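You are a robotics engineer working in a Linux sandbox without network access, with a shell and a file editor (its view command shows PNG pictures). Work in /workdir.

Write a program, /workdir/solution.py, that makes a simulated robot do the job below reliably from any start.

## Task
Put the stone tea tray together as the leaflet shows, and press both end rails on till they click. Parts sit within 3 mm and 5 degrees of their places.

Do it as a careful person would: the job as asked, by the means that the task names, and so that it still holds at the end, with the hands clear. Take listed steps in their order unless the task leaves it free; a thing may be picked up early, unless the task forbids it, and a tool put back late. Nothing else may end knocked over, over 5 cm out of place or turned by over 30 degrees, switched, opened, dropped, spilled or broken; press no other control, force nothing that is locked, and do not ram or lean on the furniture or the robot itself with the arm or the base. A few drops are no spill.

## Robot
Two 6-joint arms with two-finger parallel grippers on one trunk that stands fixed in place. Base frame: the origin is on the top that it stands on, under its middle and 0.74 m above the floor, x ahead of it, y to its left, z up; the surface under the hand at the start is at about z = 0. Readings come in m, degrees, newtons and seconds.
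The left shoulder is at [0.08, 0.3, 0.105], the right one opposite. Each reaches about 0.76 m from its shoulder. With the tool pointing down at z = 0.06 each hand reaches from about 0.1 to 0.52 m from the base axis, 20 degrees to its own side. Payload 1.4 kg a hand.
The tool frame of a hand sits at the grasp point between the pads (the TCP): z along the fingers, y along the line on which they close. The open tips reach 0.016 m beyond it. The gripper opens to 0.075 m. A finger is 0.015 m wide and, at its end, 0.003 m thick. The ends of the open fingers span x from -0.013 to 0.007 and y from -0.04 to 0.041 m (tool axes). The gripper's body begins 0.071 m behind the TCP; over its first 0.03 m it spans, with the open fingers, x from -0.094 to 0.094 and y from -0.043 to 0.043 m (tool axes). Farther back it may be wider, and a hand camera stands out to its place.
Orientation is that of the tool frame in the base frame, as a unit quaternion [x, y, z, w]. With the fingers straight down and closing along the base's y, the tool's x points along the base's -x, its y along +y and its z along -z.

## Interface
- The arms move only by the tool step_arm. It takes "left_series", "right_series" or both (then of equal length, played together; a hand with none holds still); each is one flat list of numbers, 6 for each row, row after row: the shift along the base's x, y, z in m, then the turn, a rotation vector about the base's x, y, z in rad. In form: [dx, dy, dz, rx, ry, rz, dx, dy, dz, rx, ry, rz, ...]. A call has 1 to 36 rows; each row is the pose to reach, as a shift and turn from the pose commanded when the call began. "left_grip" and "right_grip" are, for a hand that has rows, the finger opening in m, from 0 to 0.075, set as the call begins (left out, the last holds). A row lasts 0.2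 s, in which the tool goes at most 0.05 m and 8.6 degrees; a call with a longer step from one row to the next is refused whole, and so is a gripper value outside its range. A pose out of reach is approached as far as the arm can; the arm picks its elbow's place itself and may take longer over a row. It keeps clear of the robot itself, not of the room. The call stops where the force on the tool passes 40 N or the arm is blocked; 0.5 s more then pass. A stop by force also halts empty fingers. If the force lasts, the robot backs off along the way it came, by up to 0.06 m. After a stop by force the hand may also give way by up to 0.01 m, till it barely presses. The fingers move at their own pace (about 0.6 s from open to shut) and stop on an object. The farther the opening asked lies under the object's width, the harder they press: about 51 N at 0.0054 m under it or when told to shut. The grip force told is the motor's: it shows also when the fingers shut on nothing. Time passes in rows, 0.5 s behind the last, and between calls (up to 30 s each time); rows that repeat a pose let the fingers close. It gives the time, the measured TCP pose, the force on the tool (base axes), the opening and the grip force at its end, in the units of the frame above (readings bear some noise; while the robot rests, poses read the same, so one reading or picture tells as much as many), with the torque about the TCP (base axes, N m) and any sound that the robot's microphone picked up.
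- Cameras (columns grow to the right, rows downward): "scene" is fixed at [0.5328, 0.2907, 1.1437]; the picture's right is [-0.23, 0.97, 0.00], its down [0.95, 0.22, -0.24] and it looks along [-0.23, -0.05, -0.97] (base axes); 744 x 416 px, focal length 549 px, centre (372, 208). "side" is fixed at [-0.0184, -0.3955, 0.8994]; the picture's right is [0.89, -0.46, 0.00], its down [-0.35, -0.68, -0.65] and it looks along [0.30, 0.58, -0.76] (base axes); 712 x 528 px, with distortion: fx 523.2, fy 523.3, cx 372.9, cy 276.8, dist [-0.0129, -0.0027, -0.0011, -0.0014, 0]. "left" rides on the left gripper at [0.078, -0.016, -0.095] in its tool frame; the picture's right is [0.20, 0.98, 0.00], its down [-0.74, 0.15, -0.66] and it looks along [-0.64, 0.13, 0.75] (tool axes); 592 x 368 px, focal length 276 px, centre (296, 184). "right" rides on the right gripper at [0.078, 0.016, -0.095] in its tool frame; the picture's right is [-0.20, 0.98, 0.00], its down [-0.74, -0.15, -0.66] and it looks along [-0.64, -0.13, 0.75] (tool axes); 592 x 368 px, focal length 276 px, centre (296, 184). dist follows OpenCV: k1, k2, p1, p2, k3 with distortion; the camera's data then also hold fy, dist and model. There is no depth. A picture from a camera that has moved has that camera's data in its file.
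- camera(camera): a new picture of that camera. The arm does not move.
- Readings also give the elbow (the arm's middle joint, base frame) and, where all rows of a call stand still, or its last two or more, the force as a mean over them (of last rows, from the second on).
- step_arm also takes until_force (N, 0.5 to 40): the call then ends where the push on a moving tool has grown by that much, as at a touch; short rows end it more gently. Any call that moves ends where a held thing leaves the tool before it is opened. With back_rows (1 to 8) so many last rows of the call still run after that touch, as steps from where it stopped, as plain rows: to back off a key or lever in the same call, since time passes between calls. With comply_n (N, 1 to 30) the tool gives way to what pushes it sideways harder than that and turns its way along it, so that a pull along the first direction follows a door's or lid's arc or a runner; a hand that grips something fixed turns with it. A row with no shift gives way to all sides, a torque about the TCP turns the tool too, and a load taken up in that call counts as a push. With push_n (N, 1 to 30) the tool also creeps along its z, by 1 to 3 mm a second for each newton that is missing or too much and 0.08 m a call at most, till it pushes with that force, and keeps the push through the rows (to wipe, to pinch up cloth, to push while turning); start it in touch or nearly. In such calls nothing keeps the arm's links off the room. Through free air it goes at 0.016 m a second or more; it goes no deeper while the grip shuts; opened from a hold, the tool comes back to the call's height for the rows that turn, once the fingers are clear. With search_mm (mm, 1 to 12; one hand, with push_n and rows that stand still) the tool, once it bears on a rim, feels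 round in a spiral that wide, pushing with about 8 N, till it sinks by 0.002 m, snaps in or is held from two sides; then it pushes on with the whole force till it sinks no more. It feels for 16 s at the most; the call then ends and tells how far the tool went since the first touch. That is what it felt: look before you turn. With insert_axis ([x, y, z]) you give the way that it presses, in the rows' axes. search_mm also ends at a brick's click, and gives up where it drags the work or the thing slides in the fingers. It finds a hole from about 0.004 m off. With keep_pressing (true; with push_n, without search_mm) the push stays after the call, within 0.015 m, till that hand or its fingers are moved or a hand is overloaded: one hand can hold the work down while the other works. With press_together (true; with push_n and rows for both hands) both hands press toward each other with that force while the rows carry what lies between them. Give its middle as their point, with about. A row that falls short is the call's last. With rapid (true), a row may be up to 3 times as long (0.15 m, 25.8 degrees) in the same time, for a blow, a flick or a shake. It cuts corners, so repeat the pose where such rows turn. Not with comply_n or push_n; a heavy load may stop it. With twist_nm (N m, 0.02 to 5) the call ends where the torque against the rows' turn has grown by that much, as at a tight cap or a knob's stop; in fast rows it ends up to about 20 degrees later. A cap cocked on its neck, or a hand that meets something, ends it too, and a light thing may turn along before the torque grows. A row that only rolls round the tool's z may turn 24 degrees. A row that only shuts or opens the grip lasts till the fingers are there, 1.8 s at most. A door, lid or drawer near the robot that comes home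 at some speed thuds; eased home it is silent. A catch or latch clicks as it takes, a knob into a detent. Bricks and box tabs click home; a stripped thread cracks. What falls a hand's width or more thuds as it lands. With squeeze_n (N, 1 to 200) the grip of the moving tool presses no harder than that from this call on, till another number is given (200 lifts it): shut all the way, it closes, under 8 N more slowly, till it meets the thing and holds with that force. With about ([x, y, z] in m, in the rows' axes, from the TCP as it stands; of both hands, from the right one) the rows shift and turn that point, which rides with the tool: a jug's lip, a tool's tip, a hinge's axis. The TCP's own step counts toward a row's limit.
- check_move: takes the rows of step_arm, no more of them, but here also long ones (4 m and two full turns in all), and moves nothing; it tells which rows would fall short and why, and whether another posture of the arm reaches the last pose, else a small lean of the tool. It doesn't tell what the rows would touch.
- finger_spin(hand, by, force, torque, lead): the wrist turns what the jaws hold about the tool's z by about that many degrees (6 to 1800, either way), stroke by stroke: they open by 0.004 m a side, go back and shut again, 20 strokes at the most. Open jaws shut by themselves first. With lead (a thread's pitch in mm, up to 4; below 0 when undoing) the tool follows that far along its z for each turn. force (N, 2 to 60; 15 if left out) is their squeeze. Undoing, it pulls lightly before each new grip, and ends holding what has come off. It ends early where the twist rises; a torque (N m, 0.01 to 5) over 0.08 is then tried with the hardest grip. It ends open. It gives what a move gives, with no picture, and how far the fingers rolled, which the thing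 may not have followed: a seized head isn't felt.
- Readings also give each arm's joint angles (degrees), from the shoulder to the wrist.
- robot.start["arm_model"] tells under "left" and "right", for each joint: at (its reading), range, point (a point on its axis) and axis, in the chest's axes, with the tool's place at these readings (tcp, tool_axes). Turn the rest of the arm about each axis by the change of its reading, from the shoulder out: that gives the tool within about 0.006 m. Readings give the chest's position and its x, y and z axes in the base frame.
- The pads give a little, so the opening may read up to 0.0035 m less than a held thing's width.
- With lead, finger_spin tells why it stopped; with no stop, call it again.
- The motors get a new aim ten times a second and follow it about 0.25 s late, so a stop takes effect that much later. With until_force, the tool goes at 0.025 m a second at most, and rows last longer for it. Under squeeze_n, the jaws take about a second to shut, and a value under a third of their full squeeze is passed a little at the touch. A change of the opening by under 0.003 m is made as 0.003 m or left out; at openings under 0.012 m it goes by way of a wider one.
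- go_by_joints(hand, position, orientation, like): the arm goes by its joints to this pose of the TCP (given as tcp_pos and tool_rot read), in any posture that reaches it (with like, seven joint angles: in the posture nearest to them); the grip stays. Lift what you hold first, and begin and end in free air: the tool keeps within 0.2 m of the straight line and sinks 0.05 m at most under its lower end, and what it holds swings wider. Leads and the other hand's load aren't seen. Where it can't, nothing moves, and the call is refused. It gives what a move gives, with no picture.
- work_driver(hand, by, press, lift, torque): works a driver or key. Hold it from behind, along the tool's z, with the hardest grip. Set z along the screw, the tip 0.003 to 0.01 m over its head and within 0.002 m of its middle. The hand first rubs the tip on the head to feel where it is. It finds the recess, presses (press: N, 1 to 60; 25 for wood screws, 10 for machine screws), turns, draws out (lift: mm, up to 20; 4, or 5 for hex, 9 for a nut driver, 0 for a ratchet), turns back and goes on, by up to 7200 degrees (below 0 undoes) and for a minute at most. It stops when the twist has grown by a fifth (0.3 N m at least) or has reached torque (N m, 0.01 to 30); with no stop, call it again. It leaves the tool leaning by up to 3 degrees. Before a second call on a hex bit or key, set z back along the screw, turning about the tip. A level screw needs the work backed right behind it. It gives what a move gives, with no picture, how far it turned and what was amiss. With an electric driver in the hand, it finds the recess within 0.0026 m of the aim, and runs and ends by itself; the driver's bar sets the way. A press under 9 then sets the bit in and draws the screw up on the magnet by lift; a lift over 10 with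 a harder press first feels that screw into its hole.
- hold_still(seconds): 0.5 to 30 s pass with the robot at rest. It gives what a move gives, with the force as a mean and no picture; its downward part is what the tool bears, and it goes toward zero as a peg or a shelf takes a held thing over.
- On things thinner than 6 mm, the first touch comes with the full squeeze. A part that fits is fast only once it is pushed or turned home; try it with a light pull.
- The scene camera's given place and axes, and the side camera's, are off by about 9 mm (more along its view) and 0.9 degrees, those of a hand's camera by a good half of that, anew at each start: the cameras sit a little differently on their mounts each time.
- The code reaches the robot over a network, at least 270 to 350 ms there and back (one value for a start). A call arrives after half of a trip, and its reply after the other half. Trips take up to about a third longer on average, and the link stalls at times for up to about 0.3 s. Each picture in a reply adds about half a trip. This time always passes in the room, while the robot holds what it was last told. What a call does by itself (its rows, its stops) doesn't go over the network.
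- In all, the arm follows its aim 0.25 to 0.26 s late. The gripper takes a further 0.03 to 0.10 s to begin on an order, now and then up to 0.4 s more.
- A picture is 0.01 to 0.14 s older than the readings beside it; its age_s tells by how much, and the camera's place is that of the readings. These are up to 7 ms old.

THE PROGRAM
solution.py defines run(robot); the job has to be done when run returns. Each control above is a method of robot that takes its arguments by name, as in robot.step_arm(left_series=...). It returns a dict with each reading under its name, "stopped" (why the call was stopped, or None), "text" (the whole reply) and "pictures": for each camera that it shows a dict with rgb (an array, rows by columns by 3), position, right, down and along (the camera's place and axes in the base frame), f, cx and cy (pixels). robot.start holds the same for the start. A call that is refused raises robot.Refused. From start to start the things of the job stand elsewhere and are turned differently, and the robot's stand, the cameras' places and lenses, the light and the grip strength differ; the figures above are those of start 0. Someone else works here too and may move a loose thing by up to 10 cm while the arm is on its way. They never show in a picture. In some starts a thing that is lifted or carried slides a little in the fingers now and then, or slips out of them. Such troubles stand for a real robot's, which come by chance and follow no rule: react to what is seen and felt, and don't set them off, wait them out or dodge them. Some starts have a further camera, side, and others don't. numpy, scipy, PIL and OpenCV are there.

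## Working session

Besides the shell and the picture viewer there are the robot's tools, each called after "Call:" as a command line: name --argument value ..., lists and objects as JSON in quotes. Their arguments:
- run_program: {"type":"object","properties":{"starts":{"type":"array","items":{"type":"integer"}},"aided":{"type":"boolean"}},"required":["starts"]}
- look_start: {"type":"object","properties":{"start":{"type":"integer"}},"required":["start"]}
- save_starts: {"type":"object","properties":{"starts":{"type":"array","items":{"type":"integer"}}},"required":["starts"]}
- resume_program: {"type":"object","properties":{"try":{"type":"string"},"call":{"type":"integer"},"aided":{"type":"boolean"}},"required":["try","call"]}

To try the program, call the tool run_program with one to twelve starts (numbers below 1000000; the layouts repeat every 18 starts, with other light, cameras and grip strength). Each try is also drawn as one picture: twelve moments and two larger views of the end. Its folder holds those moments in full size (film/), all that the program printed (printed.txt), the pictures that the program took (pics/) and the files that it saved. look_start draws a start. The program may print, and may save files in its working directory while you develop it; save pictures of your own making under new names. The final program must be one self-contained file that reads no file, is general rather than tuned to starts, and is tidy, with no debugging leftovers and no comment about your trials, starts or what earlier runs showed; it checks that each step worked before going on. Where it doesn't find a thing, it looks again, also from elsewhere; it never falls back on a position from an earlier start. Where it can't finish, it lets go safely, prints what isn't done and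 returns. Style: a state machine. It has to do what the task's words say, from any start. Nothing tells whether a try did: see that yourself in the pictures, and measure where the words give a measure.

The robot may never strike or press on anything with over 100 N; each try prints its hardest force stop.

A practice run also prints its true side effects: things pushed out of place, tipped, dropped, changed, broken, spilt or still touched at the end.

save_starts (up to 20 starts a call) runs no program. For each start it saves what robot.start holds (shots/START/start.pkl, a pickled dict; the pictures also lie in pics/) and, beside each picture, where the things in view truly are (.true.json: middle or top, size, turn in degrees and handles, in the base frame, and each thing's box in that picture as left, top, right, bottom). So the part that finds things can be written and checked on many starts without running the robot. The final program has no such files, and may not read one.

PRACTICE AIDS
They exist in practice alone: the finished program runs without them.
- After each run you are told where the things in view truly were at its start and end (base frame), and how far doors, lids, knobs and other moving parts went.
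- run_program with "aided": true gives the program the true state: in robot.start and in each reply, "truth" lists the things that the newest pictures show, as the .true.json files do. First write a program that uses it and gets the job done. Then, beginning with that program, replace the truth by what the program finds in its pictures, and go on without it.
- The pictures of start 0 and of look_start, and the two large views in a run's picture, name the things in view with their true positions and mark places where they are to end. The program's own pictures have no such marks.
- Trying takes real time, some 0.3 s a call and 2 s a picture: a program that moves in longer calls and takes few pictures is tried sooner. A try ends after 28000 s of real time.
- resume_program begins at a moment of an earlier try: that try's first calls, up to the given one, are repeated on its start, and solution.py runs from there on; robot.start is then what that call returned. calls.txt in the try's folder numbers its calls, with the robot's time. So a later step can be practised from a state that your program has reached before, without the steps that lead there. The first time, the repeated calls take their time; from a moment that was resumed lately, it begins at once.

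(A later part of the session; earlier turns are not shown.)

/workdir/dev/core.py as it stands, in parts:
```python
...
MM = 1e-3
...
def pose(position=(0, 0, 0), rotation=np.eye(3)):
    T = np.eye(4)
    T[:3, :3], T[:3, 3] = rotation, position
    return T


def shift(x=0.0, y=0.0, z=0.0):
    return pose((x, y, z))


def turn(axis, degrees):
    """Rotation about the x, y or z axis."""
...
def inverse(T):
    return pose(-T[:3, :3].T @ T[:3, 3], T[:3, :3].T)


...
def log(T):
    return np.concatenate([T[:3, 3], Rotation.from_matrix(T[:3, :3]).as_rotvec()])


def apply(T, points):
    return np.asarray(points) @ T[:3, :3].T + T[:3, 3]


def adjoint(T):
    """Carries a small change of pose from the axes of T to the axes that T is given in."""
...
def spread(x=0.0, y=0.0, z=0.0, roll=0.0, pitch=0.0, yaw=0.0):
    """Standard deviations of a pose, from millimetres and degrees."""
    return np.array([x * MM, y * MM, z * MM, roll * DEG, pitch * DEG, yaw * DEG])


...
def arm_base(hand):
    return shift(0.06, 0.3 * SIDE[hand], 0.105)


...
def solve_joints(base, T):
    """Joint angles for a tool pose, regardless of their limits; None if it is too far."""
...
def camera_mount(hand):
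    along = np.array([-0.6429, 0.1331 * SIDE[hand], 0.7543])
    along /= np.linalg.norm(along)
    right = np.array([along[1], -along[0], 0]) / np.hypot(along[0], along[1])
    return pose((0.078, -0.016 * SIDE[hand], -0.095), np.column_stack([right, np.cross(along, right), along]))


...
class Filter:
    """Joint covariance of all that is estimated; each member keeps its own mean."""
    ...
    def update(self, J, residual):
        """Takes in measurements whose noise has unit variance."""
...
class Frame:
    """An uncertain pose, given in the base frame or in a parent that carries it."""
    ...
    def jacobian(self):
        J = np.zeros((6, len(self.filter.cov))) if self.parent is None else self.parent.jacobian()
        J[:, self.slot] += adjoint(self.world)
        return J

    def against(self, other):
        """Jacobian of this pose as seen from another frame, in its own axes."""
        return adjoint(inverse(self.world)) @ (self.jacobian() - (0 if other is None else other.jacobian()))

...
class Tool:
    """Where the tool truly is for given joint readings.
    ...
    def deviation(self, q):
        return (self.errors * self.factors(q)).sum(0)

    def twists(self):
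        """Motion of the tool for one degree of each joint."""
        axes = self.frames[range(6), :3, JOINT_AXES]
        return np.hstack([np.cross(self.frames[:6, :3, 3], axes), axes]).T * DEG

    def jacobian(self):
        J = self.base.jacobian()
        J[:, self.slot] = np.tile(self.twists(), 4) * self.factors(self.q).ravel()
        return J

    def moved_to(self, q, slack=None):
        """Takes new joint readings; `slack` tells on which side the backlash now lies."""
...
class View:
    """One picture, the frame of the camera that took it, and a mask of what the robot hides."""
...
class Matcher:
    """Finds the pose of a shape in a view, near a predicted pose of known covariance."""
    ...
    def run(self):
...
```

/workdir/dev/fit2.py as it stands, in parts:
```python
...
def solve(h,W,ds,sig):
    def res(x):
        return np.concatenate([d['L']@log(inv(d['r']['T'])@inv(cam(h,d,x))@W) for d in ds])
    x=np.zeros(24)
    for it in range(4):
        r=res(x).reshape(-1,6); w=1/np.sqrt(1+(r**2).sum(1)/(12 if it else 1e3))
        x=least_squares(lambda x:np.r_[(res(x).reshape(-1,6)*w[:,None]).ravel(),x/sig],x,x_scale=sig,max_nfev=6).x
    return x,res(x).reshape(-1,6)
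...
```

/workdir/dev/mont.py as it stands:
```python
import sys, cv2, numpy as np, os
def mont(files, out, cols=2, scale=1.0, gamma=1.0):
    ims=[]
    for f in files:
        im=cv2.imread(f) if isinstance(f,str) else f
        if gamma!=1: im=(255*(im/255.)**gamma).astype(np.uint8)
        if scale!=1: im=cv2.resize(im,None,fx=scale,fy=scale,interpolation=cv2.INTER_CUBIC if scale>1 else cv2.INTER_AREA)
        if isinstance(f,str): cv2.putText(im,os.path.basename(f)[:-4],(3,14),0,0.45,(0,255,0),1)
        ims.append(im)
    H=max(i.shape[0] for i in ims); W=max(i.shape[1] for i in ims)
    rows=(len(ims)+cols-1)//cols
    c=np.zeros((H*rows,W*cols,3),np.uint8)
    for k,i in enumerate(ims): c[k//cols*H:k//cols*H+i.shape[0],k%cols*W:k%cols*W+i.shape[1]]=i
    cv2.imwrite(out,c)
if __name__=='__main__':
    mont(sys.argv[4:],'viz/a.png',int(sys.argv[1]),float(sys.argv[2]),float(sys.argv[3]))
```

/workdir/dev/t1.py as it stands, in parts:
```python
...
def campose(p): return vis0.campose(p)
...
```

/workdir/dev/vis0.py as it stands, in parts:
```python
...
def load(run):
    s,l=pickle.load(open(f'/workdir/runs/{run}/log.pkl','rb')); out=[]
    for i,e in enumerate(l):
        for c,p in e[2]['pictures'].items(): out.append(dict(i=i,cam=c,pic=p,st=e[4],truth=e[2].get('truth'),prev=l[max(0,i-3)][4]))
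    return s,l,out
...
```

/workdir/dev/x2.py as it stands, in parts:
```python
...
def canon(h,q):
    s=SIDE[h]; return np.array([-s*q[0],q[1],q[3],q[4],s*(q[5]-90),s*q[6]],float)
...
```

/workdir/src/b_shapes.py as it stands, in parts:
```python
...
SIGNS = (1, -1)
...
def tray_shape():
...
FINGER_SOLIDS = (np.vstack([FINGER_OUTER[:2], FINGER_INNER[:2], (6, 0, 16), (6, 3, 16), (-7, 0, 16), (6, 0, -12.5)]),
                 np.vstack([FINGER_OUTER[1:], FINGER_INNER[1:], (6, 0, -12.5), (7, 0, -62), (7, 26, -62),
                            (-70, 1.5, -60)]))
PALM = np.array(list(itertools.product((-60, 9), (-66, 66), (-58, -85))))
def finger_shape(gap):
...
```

Call:
run_program --starts '[0,2,5,11]' --aided true

```text
start 0: the program ran to its end; ended at 141 s after 73 calls; force stops 0; side effects: none; picture: runs/009_start0/film.png
truly, at the start (base frame, m): stone tea tray middle [0.372, 0.24, 0.027], turned -85.0 degrees; drip pan middle [0.33, 0.49, 0.01], turned 0.0 degrees; notched bearer middle [0.257, 0.62, 0.01], turned -90.0 degrees; notched bearer middle [0.407, 0.662, 0.01], turned -95.0 degrees; pale slat middle [0.371, -0.013, 0.007], turned -3.0 degrees; dark slat middle [0.249, -0.105, 0.007], turned 0.0 degrees; pale slat middle [0.342, 0.047, 0.007], turned -6.0 degrees; pale slat middle [0.44, -0.252, 0.007], turned 16.0 degrees; pale slat middle [0.311, -0.068, 0.007], turned 1.0 degrees; dark slat middle [0.339, -0.146, 0.007], turned 2.0 degrees; pale slat middle [0.336, -0.18, 0.007], turned 0.0 degrees; end rail middle [0.155, 0.388, 0.015], turned -6.0 degrees; end rail middle [0.141, 0.084, 0.015], turned 14.0 degrees; tea tray leaflet middle [0.615, 0.241, 0.133], turned -94.0 degrees; rail block middle [0.155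, 0.388, 0.007], turned -96.0 degrees; rail block middle [0.141, 0.084, 0.007], turned -76.0 degrees
truly, at the end (base frame, m): stone tea tray middle [0.372, 0.24, 0.027], turned -85.0 degrees; drip pan middle [0.33, 0.49, 0.01], turned 0.0 degrees; notched bearer middle [0.257, 0.62, 0.01], turned -90.0 degrees; notched bearer middle [0.407, 0.662, 0.01], turned -95.0 degrees; pale slat middle [0.371, -0.013, 0.007], turned -3.0 degrees; dark slat middle [0.249, -0.105, 0.007], turned 0.0 degrees; pale slat middle [0.342, 0.047, 0.007], turned -6.0 degrees; pale slat middle [0.44, -0.252, 0.007], turned 16.0 degrees; pale slat middle [0.311, -0.068, 0.007], turned 1.0 degrees; dark slat middle [0.339, -0.146, 0.007], turned 2.0 degrees; pale slat middle [0.336, -0.18, 0.007], turned 0.0 degrees; end rail middle [0.155, 0.388, 0.015], turned -6.0 degrees; end rail middle [0.141, 0.084, 0.015], turned 14.0 degrees; rail block middle [0.155, 0.388, 0.007], turned -96.0 degrees; tea tray leaflet middle [0.615, 0.241, 0.133], turned -94.0 degrees; rail block middle [0.141, 0.084, 0.007], turned -76.0 degrees
[100.   -15.72  96.28  84.44  -0.     0.  ]
[-100.    -15.72   96.28   84.44   -0.      0.  ]
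pos: [0.026, -0.4974, 0.2147]
right_tool_rot: [0.759, 0.638, -0.099, 0.083]
right_force: [-0.9, -0.1, 0.3]
right_ft_torque: [0.0, -0.01, -0.04]
right_finger_gap: 0.0749
right_gripper_force: 0.1
right_joint angles: [-99.8, -15.6, 0.0, 96.3, 84.4, 90.0, 0.1]
right_elbow: [0.0689, -0.25, 0.3592]
chest position: [-0.0001, -0.0001, 0.1049]
chest axes: [[1.0, 0.0, 0.0], [0.0, 1.0, 0.0], [0.0, 0.0, 1.0]] 40.1
[-0.18  0.09 -0.19 -0.26 -0.    0.07]

start 2: the program ran to its end; ended at 140 s after 73 calls; force stops 0; side effects: none; picture: runs/009_start2/film.png
truly, at the start (base frame, m): stone tea tray middle [0.389, 0.217, 0.027], turned -97.0 degrees; drip pan middle [0.336, 0.488, 0.01], turned 4.0 degrees; notched bearer middle [0.332, 0.621, 0.01], turned -95.0 degrees; notched bearer middle [0.44, 0.713, 0.01], turned -53.0 degrees; pale slat middle [0.315, -0.002, 0.007], turned -3.0 degrees; dark slat middle [0.346, -0.086, 0.007], turned -1.0 degrees; pale slat middle [0.311, 0.041, 0.007], turned -3.0 degrees; pale slat middle [0.265, -0.204, 0.007], turned -2.0 degrees; pale slat middle [0.336, -0.048, 0.007], turned 0.0 degrees; dark slat middle [0.303, -0.287, 0.007], turned 174.0 degrees; pale slat middle [0.4, -0.149, 0.007], turned -10.0 degrees; end rail middle [0.14, 0.384, 0.015], turned -2.0 degrees; end rail middle [0.15, 0.044, 0.015], turned -5.0 degrees; tea tray leaflet middle [0.643, 0.259, 0.133], turned -92.0 degrees; rail block middle [0.14, 0.384, 0.007], turned -92.0 degrees; yellow tea caddy middle [0.32, -0.62, 0.017], turned -90.0 degrees
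truly, at the end (base frame, m): stone tea tray middle [0.389, 0.217, 0.027], turned -97.0 degrees; drip pan middle [0.336, 0.488, 0.01], turned 4.0 degrees; notched bearer middle [0.332, 0.621, 0.01], turned -95.0 degrees; notched bearer middle [0.44, 0.713, 0.01], turned -53.0 degrees; pale slat middle [0.315, -0.002, 0.007], turned -3.0 degrees; dark slat middle [0.346, -0.086, 0.007], turned -1.0 degrees; pale slat middle [0.311, 0.041, 0.007], turned -3.0 degrees; pale slat middle [0.265, -0.204, 0.007], turned -2.0 degrees; pale slat middle [0.336, -0.048, 0.007], turned 0.0 degrees; dark slat middle [0.303, -0.287, 0.007], turned 174.0 degrees; pale slat middle [0.4, -0.149, 0.007], turned -10.0 degrees; end rail middle [0.14, 0.384, 0.015], turned -2.0 degrees; end rail middle [0.15, 0.044, 0.015], turned -5.0 degrees; tea tray leaflet middle [0.643, 0.259, 0.133], turned -92.0 degrees; rail block middle [0.14, 0.384, 0.007], turned -92.0 degrees; rail block middle [0.15, 0.044, 0.007], turned -95.0 degrees
[100.   -15.72  96.28  84.44  -0.     0.  ]
[-100.    -15.72   96.28   84.44   -0.      0.  ]
ight_tcp_pos: [0.0256, -0.4973, 0.2157]
right_tool_rot: [0.758, 0.639, -0.103, 0.083]
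right_force: [-0.4, 0.3, 0.2]
right_ft_torque: [0.0, 0.0, -0.04]
right_finger_gap: 0.075
right_gripper_force: 0.1
right_joint angles: [-99.6, -15.8, 0.0, 96.2, 84.4, 90.4, 0.1]
right_elbow: [0.0689, -0.2487, 0.359]
chest position: [0.0, -0.0, 0.1052]
chest axes: [[1.0, 0.0, 0.0], [0.0, 1.0, 0.0], [0.0, 0.0, 1.0]] 40.0
[-0.08  0.13 -0.   -0.18 -0.02  0.06]

start 5: the program ran to its end; ended at 142 s after 73 calls; force stops 0; side effects: none; picture: runs/009_start5/film.png
truly, at the start (base frame, m): stone tea tray middle [0.387, 0.176, 0.027], turned -90.0 degrees; drip pan middle [0.398, 0.428, 0.01], turned 0.0 degrees; notched bearer middle [0.469, 0.573, 0.01], turned -99.0 degrees; notched bearer middle [0.244, 0.636, 0.01], turned 148.0 degrees; pale slat middle [0.39, -0.051, 0.007], turned 5.0 degrees; dark slat middle [0.452, -0.356, 0.007], turned 156.0 degrees; pale slat middle [0.365, 0.012, 0.007], turned -2.0 degrees; pale slat middle [0.364, -0.274, 0.007], turned -1.0 degrees; pale slat middle [0.356, -0.13, 0.007], turned 6.0 degrees; dark slat middle [0.37, -0.177, 0.007], turned 0.0 degrees; pale slat middle [0.495, -0.218, 0.007], turned -174.0 degrees; end rail middle [0.206, 0.297, 0.015], turned 24.0 degrees; end rail middle [0.154, 0.055, 0.015], turned 0.0 degrees; rail block middle [0.206, 0.297, 0.007], turned -66.0 degrees; tea tray leaflet middle [0.64, 0.297, 0.133], turned -88.0 degrees; rail block middle [0.154, 0.055, 0.007], turned -90.0 degrees
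truly, at the end (base frame, m): stone tea tray middle [0.387, 0.176, 0.027], turned -90.0 degrees; drip pan middle [0.398, 0.428, 0.01], turned 0.0 degrees; notched bearer middle [0.469, 0.573, 0.01], turned -99.0 degrees; notched bearer middle [0.244, 0.636, 0.01], turned 148.0 degrees; pale slat middle [0.39, -0.051, 0.007], turned 5.0 degrees; dark slat middle [0.452, -0.356, 0.007], turned 156.0 degrees; pale slat middle [0.365, 0.012, 0.007], turned -2.0 degrees; pale slat middle [0.364, -0.274, 0.007], turned -1.0 degrees; pale slat middle [0.356, -0.13, 0.007], turned 6.0 degrees; dark slat middle [0.37, -0.177, 0.007], turned 0.0 degrees; pale slat middle [0.495, -0.218, 0.007], turned -174.0 degrees; end rail middle [0.206, 0.297, 0.015], turned 24.0 degrees; end rail middle [0.154, 0.055, 0.015], turned 0.0 degrees; rail block middle [0.206, 0.297, 0.007], turned -66.0 degrees; rail block middle [0.154, 0.055, 0.007], turned -90.0 degrees; tea tray leaflet middle [0.64, 0.297, 0.133], turned -88.0 degrees
[100.   -15.72  96.28  84.44  -0.     0.  ]
[-100.    -15.72   96.28   84.44   -0.      0.  ]
tcp_pos: [0.025, -0.4963, 0.216]
right_tool_rot: [0.759, 0.638, -0.101, 0.084]
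right_force: [0.0, 0.4, 0.0]
right_ft_torque: [-0.01, -0.05, 0.01]
right_finger_gap: 0.0751
right_gripper_force: 0.1
right_joint angles: [-100.1, -15.8, 0.0, 96.1, 84.6, 90.0, -0.1]
right_elbow: [0.0691, -0.249, 0.359]
chest position: [-0.0001, -0.0, 0.105]
chest axes: [[1.0, 0.0, 0.0], [0.0, 1.0, 0.0], [0.0, 0.0, 1.0]] 40.6
[-0.1   0.05  0.07 -0.29 -0.01 -0.21]

start 11: the program ran to its end; ended at 143 s after 73 calls; force stops 0; side effects: none; picture: runs/009_start11/film.png
truly, at the start (base frame, m): stone tea tray middle [0.414, 0.16, 0.027], turned -91.0 degrees; drip pan middle [0.437, 0.476, 0.01], turned -89.0 degrees; notched bearer middle [0.358, 0.709, 0.01], turned 114.0 degrees; notched bearer middle [0.414, 0.633, 0.01], turned 90.0 degrees; pale slat middle [0.317, -0.031, 0.007], turned 14.0 degrees; dark slat middle [0.331, -0.313, 0.007], turned -2.0 degrees; pale slat middle [0.409, -0.18, 0.007], turned 0.0 degrees; pale slat middle [0.368, -0.271, 0.007], turned -3.0 degrees; pale slat middle [0.434, -0.122, 0.007], turned 1.0 degrees; dark slat middle [0.38, -0.39, 0.007], turned -12.0 degrees; pale slat middle [0.377, -0.223, 0.007], turned 5.0 degrees; end rail middle [0.203, 0.357, 0.015], turned 14.0 degrees; end rail middle [0.151, 0.105, 0.015], turned -10.0 degrees; rail block middle [0.203, 0.357, 0.007], turned -76.0 degrees; tea tray leaflet middle [0.643, 0.171, 0.133], turned -92.0 degrees; rail block middle [0.151, 0.105, 0.007], turned -100.0 degrees
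truly, at the end (base frame, m): stone tea tray middle [0.414, 0.16, 0.027], turned -91.0 degrees; drip pan middle [0.437, 0.476, 0.01], turned -89.0 degrees; notched bearer middle [0.358, 0.709, 0.01], turned 114.0 degrees; notched bearer middle [0.414, 0.633, 0.01], turned 90.0 degrees; pale slat middle [0.317, -0.031, 0.007], turned 14.0 degrees; dark slat middle [0.331, -0.313, 0.007], turned -2.0 degrees; pale slat middle [0.409, -0.18, 0.007], turned 0.0 degrees; pale slat middle [0.368, -0.271, 0.007], turned -3.0 degrees; pale slat middle [0.434, -0.122, 0.007], turned 1.0 degrees; dark slat middle [0.38, -0.39, 0.007], turned -12.0 degrees; pale slat middle [0.377, -0.223, 0.007], turned 5.0 degrees; end rail middle [0.203, 0.357, 0.015], turned 14.0 degrees; end rail middle [0.151, 0.105, 0.015], turned -10.0 degrees; tea tray leaflet middle [0.643, 0.171, 0.133], turned -92.0 degrees; rail block middle [0.151, 0.105, 0.007], turned -100.0 degrees; rail block middle [0.203, 0.357, 0.007], turned -76.0 degrees
[100.   -15.72  96.28  84.44  -0.     0.  ]
[-100.    -15.72   96.28   84.44   -0.      0.  ]
cp_pos: [0.0252, -0.4963, 0.2143]
right_tool_rot: [0.758, 0.639, -0.101, 0.084]
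right_force: [-0.4, 0.4, -0.4]
right_ft_torque: [0.0, 0.0, 0.03]
right_finger_gap: 0.075
right_gripper_force: 0.1
right_joint angles: [-100.0, -15.9, 0.0, 96.6, 84.3, 90.0, -0.2]
right_elbow: [0.0689, -0.2479, 0.3589]
chest position: [0.0, -0.0001, 0.1049]
chest axes: [[1.0, 0.0, 0.0], [0.0, 1.0, 0.0], [0.0, 0.0, 1.0]] 40.7
[ 0.17 -0.55  0.18  0.02 -0.07  0.47]
```

```bash
cd /workdir; cat > dev/t5.py <<'E'
from t1 import *
def hide(v,cam,gap,m=3):
    Mi=inverse(cam.local); v.hide(apply(Mi,PALM*MM),m)
    for s in SIGNS:
        for S in FINGER_SOLIDS: v.hide(apply(Mi,(S*MM+(0,gap/2,0))*(1,s,1)),m)
E={m:[] for m in range(5)}
for s in (0,2,5,11):
    st,L=pickle.load(open(f'runs/009_start{s}/log.pkl','rb')); h='left'
    for tag,c,path,q0,q,o in L:
        if tag[:1]==('servo',): E[tag[1]].append(np.r_[(q-tag[2])*np.sign(tag[2]-q0),q-tag[2]])
        if tag[:1]==('j2',) and s in(0,5): print('j2',q-tag[1])
    t=[t for t in st['truth'] if 'stone' in t['name']][0]
    F=Filter(); tray=Frame(F,shift(*t['centre'][:2])@turn('z',t['yaw']),spread(.3,.3,.1,.05,.05,.3)); sh=tray_shape()
    tool=Tool(F,h,np.zeros(6)+20); cam=Frame(F,camera_mount(h),spread(3,3,6,.35,.35,.35),tool); rows=[]; D=[]
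    for tag,c,path,q0,q,o in L:
        if c!='left': continue
        if path is not None: last=(path,q0,q,tag); tool.moved_to(q); continue
        p=o['pictures']['left']; q=solve_joints(arm_base(h),campose(p)@inverse(camera_mount(h))); D.append(q-last[2]); tool.moved_to(q,tool.slack)
        v=View(p,cam)
        if tag=='cal':
            J=-adjoint(inverse(tool.world))@(cam.jacobian()-tool.jacobian()); r=Matcher(v,finger_shape(.075),inverse(cam.local),J@F.cov@J.T).run(); F.update(r.rows@J,r.residual)
        hide(v,cam,.075); J=tray.against(cam); m=Matcher(v,sh,inverse(cam.world)@tray.world,J@F.cov@J.T); r=m.run()
        if tag=='cal': F.update(r.rows@J,r.residual); print('cal q',round(r.quality,2),end=' '); continue
        A=r.rows@-adjoint(inverse(tray.world))@tool.twists(); dev=np.linalg.solve(A.T@A+np.eye(6)/np.array([.3,.05,.05,.3,.3,.3])**2,A.T@r.residual)+tool.deviation(q)
        rows.append(np.r_[q-last[1],last[0][-1]-q,dev,last[3][1] if last[3][0]=='servo' else 9])
    rows=np.array(rows); rows[:,12:18]-=rows[:,12:18].mean(0); print('\nreading diff',np.std(D,0),np.mean(D,0),'dev std',rows[:,12:18].std(0))
    if s in (0,5): print(rows[:,[18,0,6,12,4,16,5,17]])
for m,e in E.items(): e=np.array(e); print(m,'over',e[:,:6].mean(0),'bias',e[:,6:].mean(0),'rms',np.sqrt((e[:,6:]**2).mean(0)))
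E
python3 dev/t5.py
```

```text
j2 [-0.03  0.05  0.03  0.28  0.03 -0.01]
j2 [-0.04 -0.08  0.13  0.01 -0.03  0.11]
j2 [-0.07 -0.13  0.08 -0.09  0.02 -0.  ]
j2 [-0.06 -0.1   0.11  0.1  -0.03  0.  ]
cal q 0.91 cal q 0.94 cal q 0.93 cal q 0.93 
reading diff [0.04 0.03 0.04 0.04 0.04 0.03] [-0.    0.03  0.07 -0.08  0.03  0.03] dev std [0.08 0.02 0.02 0.05 0.02 0.03]
[[ 0.   -0.26  0.03  0.09 -0.3  -0.02 -0.34  0.01]
 [ 0.    0.11  0.01  0.01  0.48  0.   -0.94  0.01]
 [ 0.    0.1   0.05  0.01 -0.46 -0.02  0.72 -0.01]
 [ 0.   -0.45 -0.02  0.17  0.14 -0.04  0.25 -0.07]
 [ 0.    0.33  0.01 -0.11 -0.02  0.02  0.01  0.02]
 [ 0.    0.03  0.22 -0.08 -0.06  0.01 -0.03  0.01]
 [ 0.   -0.05  0.05  0.05 -0.24 -0.   -0.15 -0.02]
 [ 3.    0.26  0.02 -0.03  0.36  0.04  0.54  0.05]
 [ 3.    0.06  0.19  0.02  0.39  0.01 -0.06  0.04]
 [ 3.    0.12 -0.16 -0.18 -0.43  0.01 -0.57  0.07]
 [ 3.   -0.66  0.11  0.02 -0.36 -0.03  1.1  -0.01]
 [ 3.   -0.14  0.11 -0.07  0.08  0.01 -0.57 -0.03]
 [ 3.    1.05  0.02 -0.09  0.1   0.   -0.3   0.03]
 [ 3.   -0.7   0.07  0.05  0.1  -0.02  0.36 -0.02]
 [ 9.   -0.05  0.05 -0.06  0.05  0.    0.03 -0.02]
 [ 9.   -0.1   0.1   0.02  0.04  0.    0.12 -0.04]
 [ 9.   -0.1   0.1   0.05  0.08 -0.    0.07 -0.02]
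 [ 9.   -0.11  0.11  0.12  0.02  0.02  0.04  0.  ]]
cal q 0.9 cal q 0.92 cal q 0.9 cal q 0.95 
reading diff [0.04 0.03 0.05 0.04 0.04 0.05] [-0.05 -0.04  0.16 -0.15 -0.01  0.04] dev std [0.06 0.02 0.02 0.05 0.02 0.03]
j2 [-0.    0.24 -0.05  0.02  0.   -0.01]
j2 [-0.13 -0.06  0.12 -0.04  0.09  0.11]
j2 [-0.02  0.25  0.03 -0.   -0.01  0.1 ]
j2 [ 0.01 -0.15  0.09  0.03  0.01  0.1 ]
cal q 0.89 cal q 0.94 cal q 0.91 cal q 0.9 
reading diff [0.04 0.03 0.04 0.04 0.03 0.04] [-0.04 -0.06  0.17 -0.16 -0.01 -0.02] dev std [0.08 0.02 0.02 0.02 0.02 0.03]
[[ 0.   -0.3  -0.02  0.04 -0.39  0.01 -0.    0.02]
 [ 0.    0.04  0.03 -0.01  0.26  0.03 -1.04  0.03]
 [ 0.    0.07 -0.05 -0.13 -0.32  0.01  0.48  0.04]
 [ 0.   -0.44 -0.17  0.13  0.01 -0.01  0.41  0.03]
 [ 0.    0.09  0.1   0.02  0.02  0.   -0.11 -0.02]
 [ 0.    0.14  0.17 -0.15 -0.08  0.   -0.11  0.03]
 [ 0.   -0.22  0.07  0.06  0.07  0.03 -0.12 -0.  ]
 [ 3.    0.1   0.13 -0.08  0.29 -0.02  0.11 -0.02]
 [ 3.    0.35 -0.03 -0.13  0.31  0.03  0.21 -0.  ]
 [ 3.   -0.31 -0.01 -0.02 -0.25  0.   -0.29  0.02]
 [ 3.   -0.55  0.04  0.08 -0.23 -0.02  0.53 -0.03]
 [ 3.   -0.22  0.1   0.11 -0.14  0.01 -0.22  0.  ]
 [ 3.    0.94  0.11 -0.04  0.12  0.01 -0.29  0.03]
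 [ 3.   -0.73  0.13  0.07 -0.03 -0.02  0.35 -0.02]
 [ 9.   -0.08  0.08 -0.01 -0.02 -0.02  0.04 -0.05]
 [ 9.   -0.12  0.12 -0.01  0.04 -0.03  0.05 -0.04]
 [ 9.   -0.07  0.07  0.08  0.   -0.01  0.05  0.02]
 [ 9.    0.   -0.    0.01  0.02 -0.    0.02 -0.04]]
cal q 0.97 cal q 0.96 cal q 0.97 cal q 0.96 
reading diff [0.03 0.14 0.21 0.04 0.04 0.04] [-0.05  0.05  0.04 -0.1   0.07  0.08] dev std [0.07 0.02 0.02 0.06 0.02 0.02]
0 over [-0.08 -0.08 -0.01 -0.    0.   -0.1 ] bias [-0.03 -0.02  0.   -0.01 -0.    0.05] rms [0.13 0.15 0.22 0.18 0.11 0.16]
1 over [-0.05 -0.05  0.02  0.    0.04 -0.08] bias [-0.01 -0.01  0.05  0.05 -0.03  0.03] rms [0.08 0.15 0.15 0.14 0.1  0.17]
2 over [-0.04  0.03  0.   -0.    0.01 -0.  ] bias [ 0.01 -0.04  0.06  0.03 -0.03 -0.  ] rms [0.09 0.14 0.15 0.15 0.1  0.11]
3 over [-0.02  0.03 -0.04 -0.03  0.    0.  ] bias [ 0.02 -0.06  0.16 -0.06 -0.03 -0.04] rms [0.11 0.14 0.23 0.14 0.09 0.13]
4 over [-0.03  0.11  0.13  0.09  0.08  0.04] bias [ 0.03 -0.06  0.07  0.04 -0.05 -0.02] rms [0.13 0.19 0.18 0.16 0.14 0.15]
```

Call:
save_starts --starts '[18,19,20,21,22,23,24,25,26,27,28,29,30,31,32,33,34,35]'

```text
shots/18: start.pkl, pics/000_scene.true.json, pics/000_right.true.json, pics/000_left.true.json, pics/000_side.true.json
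shots/19: start.pkl, pics/000_scene.true.json, pics/000_right.true.json, pics/000_left.true.json, pics/000_side.true.json
shots/20: start.pkl, pics/000_scene.true.json, pics/000_right.true.json, pics/000_left.true.json, pics/000_side.true.json
shots/21: start.pkl, pics/000_scene.true.json, pics/000_right.true.json, pics/000_left.true.json, pics/000_side.true.json
shots/22: start.pkl, pics/000_scene.true.json, pics/000_right.true.json, pics/000_left.true.json, pics/000_side.true.json
shots/23: start.pkl, pics/000_scene.true.json, pics/000_right.true.json, pics/000_left.true.json, pics/000_side.true.json
shots/24: start.pkl, pics/000_scene.true.json, pics/000_right.true.json, pics/000_left.true.json, pics/000_side.true.json
shots/25: start.pkl, pics/000_scene.true.json, pics/000_right.true.json, pics/000_left.true.json, pics/000_side.true.json
shots/26: start.pkl, pics/000_scene.true.json, pics/000_right.true.json, pics/000_left.true.json, pics/000_side.true.json
shots/27: start.pkl, pics/000_scene.true.json, pics/000_right.true.json, pics/000_left.true.json, pics/000_side.true.json
shots/28: start.pkl, pics/000_scene.true.json, pics/000_right.true.json, pics/000_left.true.json, pics/000_side.true.json
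shots/29: start.pkl, pics/000_scene.true.json, pics/000_right.true.json, pics/000_left.true.json, pics/000_side.true.json
shots/30: start.pkl, pics/000_scene.true.json, pics/000_right.true.json, pics/000_left.true.json, pics/000_side.true.json
shots/31: start.pkl, pics/000_scene.true.json, pics/000_right.true.json, pics/000_left.true.json, pics/000_side.true.json
shots/32: start.pkl, pics/000_scene.true.json, pics/000_right.true.json, pics/000_left.true.json, pics/000_side.true.json
shots/33: start.pkl, pics/000_scene.true.json, pics/000_right.true.json, pics/000_left.true.json, pics/000_side.true.json
shots/34: start.pkl, pics/000_scene.true.json, pics/000_right.true.json, pics/000_left.true.json, pics/000_side.true.json
shots/35: start.pkl, pics/000_scene.true.json, pics/000_right.true.json, pics/000_left.true.json, pics/000_side.true.json
```

```bash
cd /workdir; cat > /tmp/a.py <<'E'
import sys; sys.path.insert(0,'dev')
from t1 import *
for s in (0,2,5,11):
    st,L=pickle.load(open(f'runs/009_start{s}/log.pkl','rb')); h='left'; D=[]; D2=[]
    for tag,c,path,q0,q,o in L:
        if c!='left': continue
        if path is not None: T=pose(o['left_tcp_pos'],Rotation.from_quat(o['left_tool_rot']).as_matrix()); D2.append(solve_joints(arm_base(h),T)-vis0.canon(h,o['left_joint angles'])); continue
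        D.append(log(inverse(T)@campose(o['pictures']['left'])@inverse(camera_mount(h)))*np.r_[[1e3]*3,[57.3]*3])
    print(np.median(D,0),np.std(D,0),np.median(D2,0),np.std(D2,0))
E
python3 /tmp/a.py
```

```text
[ 0.04  0.    0.47  0.    0.03 -0.05] [0.24 0.19 0.12 0.05 0.05 0.05] [-0.   -0.01 -0.    0.02  0.   -0.01] [0.04 0.05 0.06 0.06 0.05 0.05]
[-0.19 -0.25  0.51 -0.05 -0.03  0.01] [0.22 0.17 0.19 0.06 0.05 0.04] [-0.    0.   -0.03  0.01 -0.    0.  ] [0.03 0.07 0.07 0.06 0.05 0.06]
[-0.14 -0.19  0.45 -0.06 -0.04  0.05] [0.2  0.22 0.19 0.05 0.05 0.05] [ 0.    0.   -0.01  0.02 -0.01  0.  ] [0.04 0.06 0.08 0.07 0.05 0.06]
[-0.15 -0.1   0.43 -0.02  0.04 -0.03] [0.71 0.29 0.2  0.06 0.08 0.04] [-0.01 -0.01  0.01  0.01  0.01  0.  ] [0.04 0.07 0.1  0.08 0.05 0.07]
```

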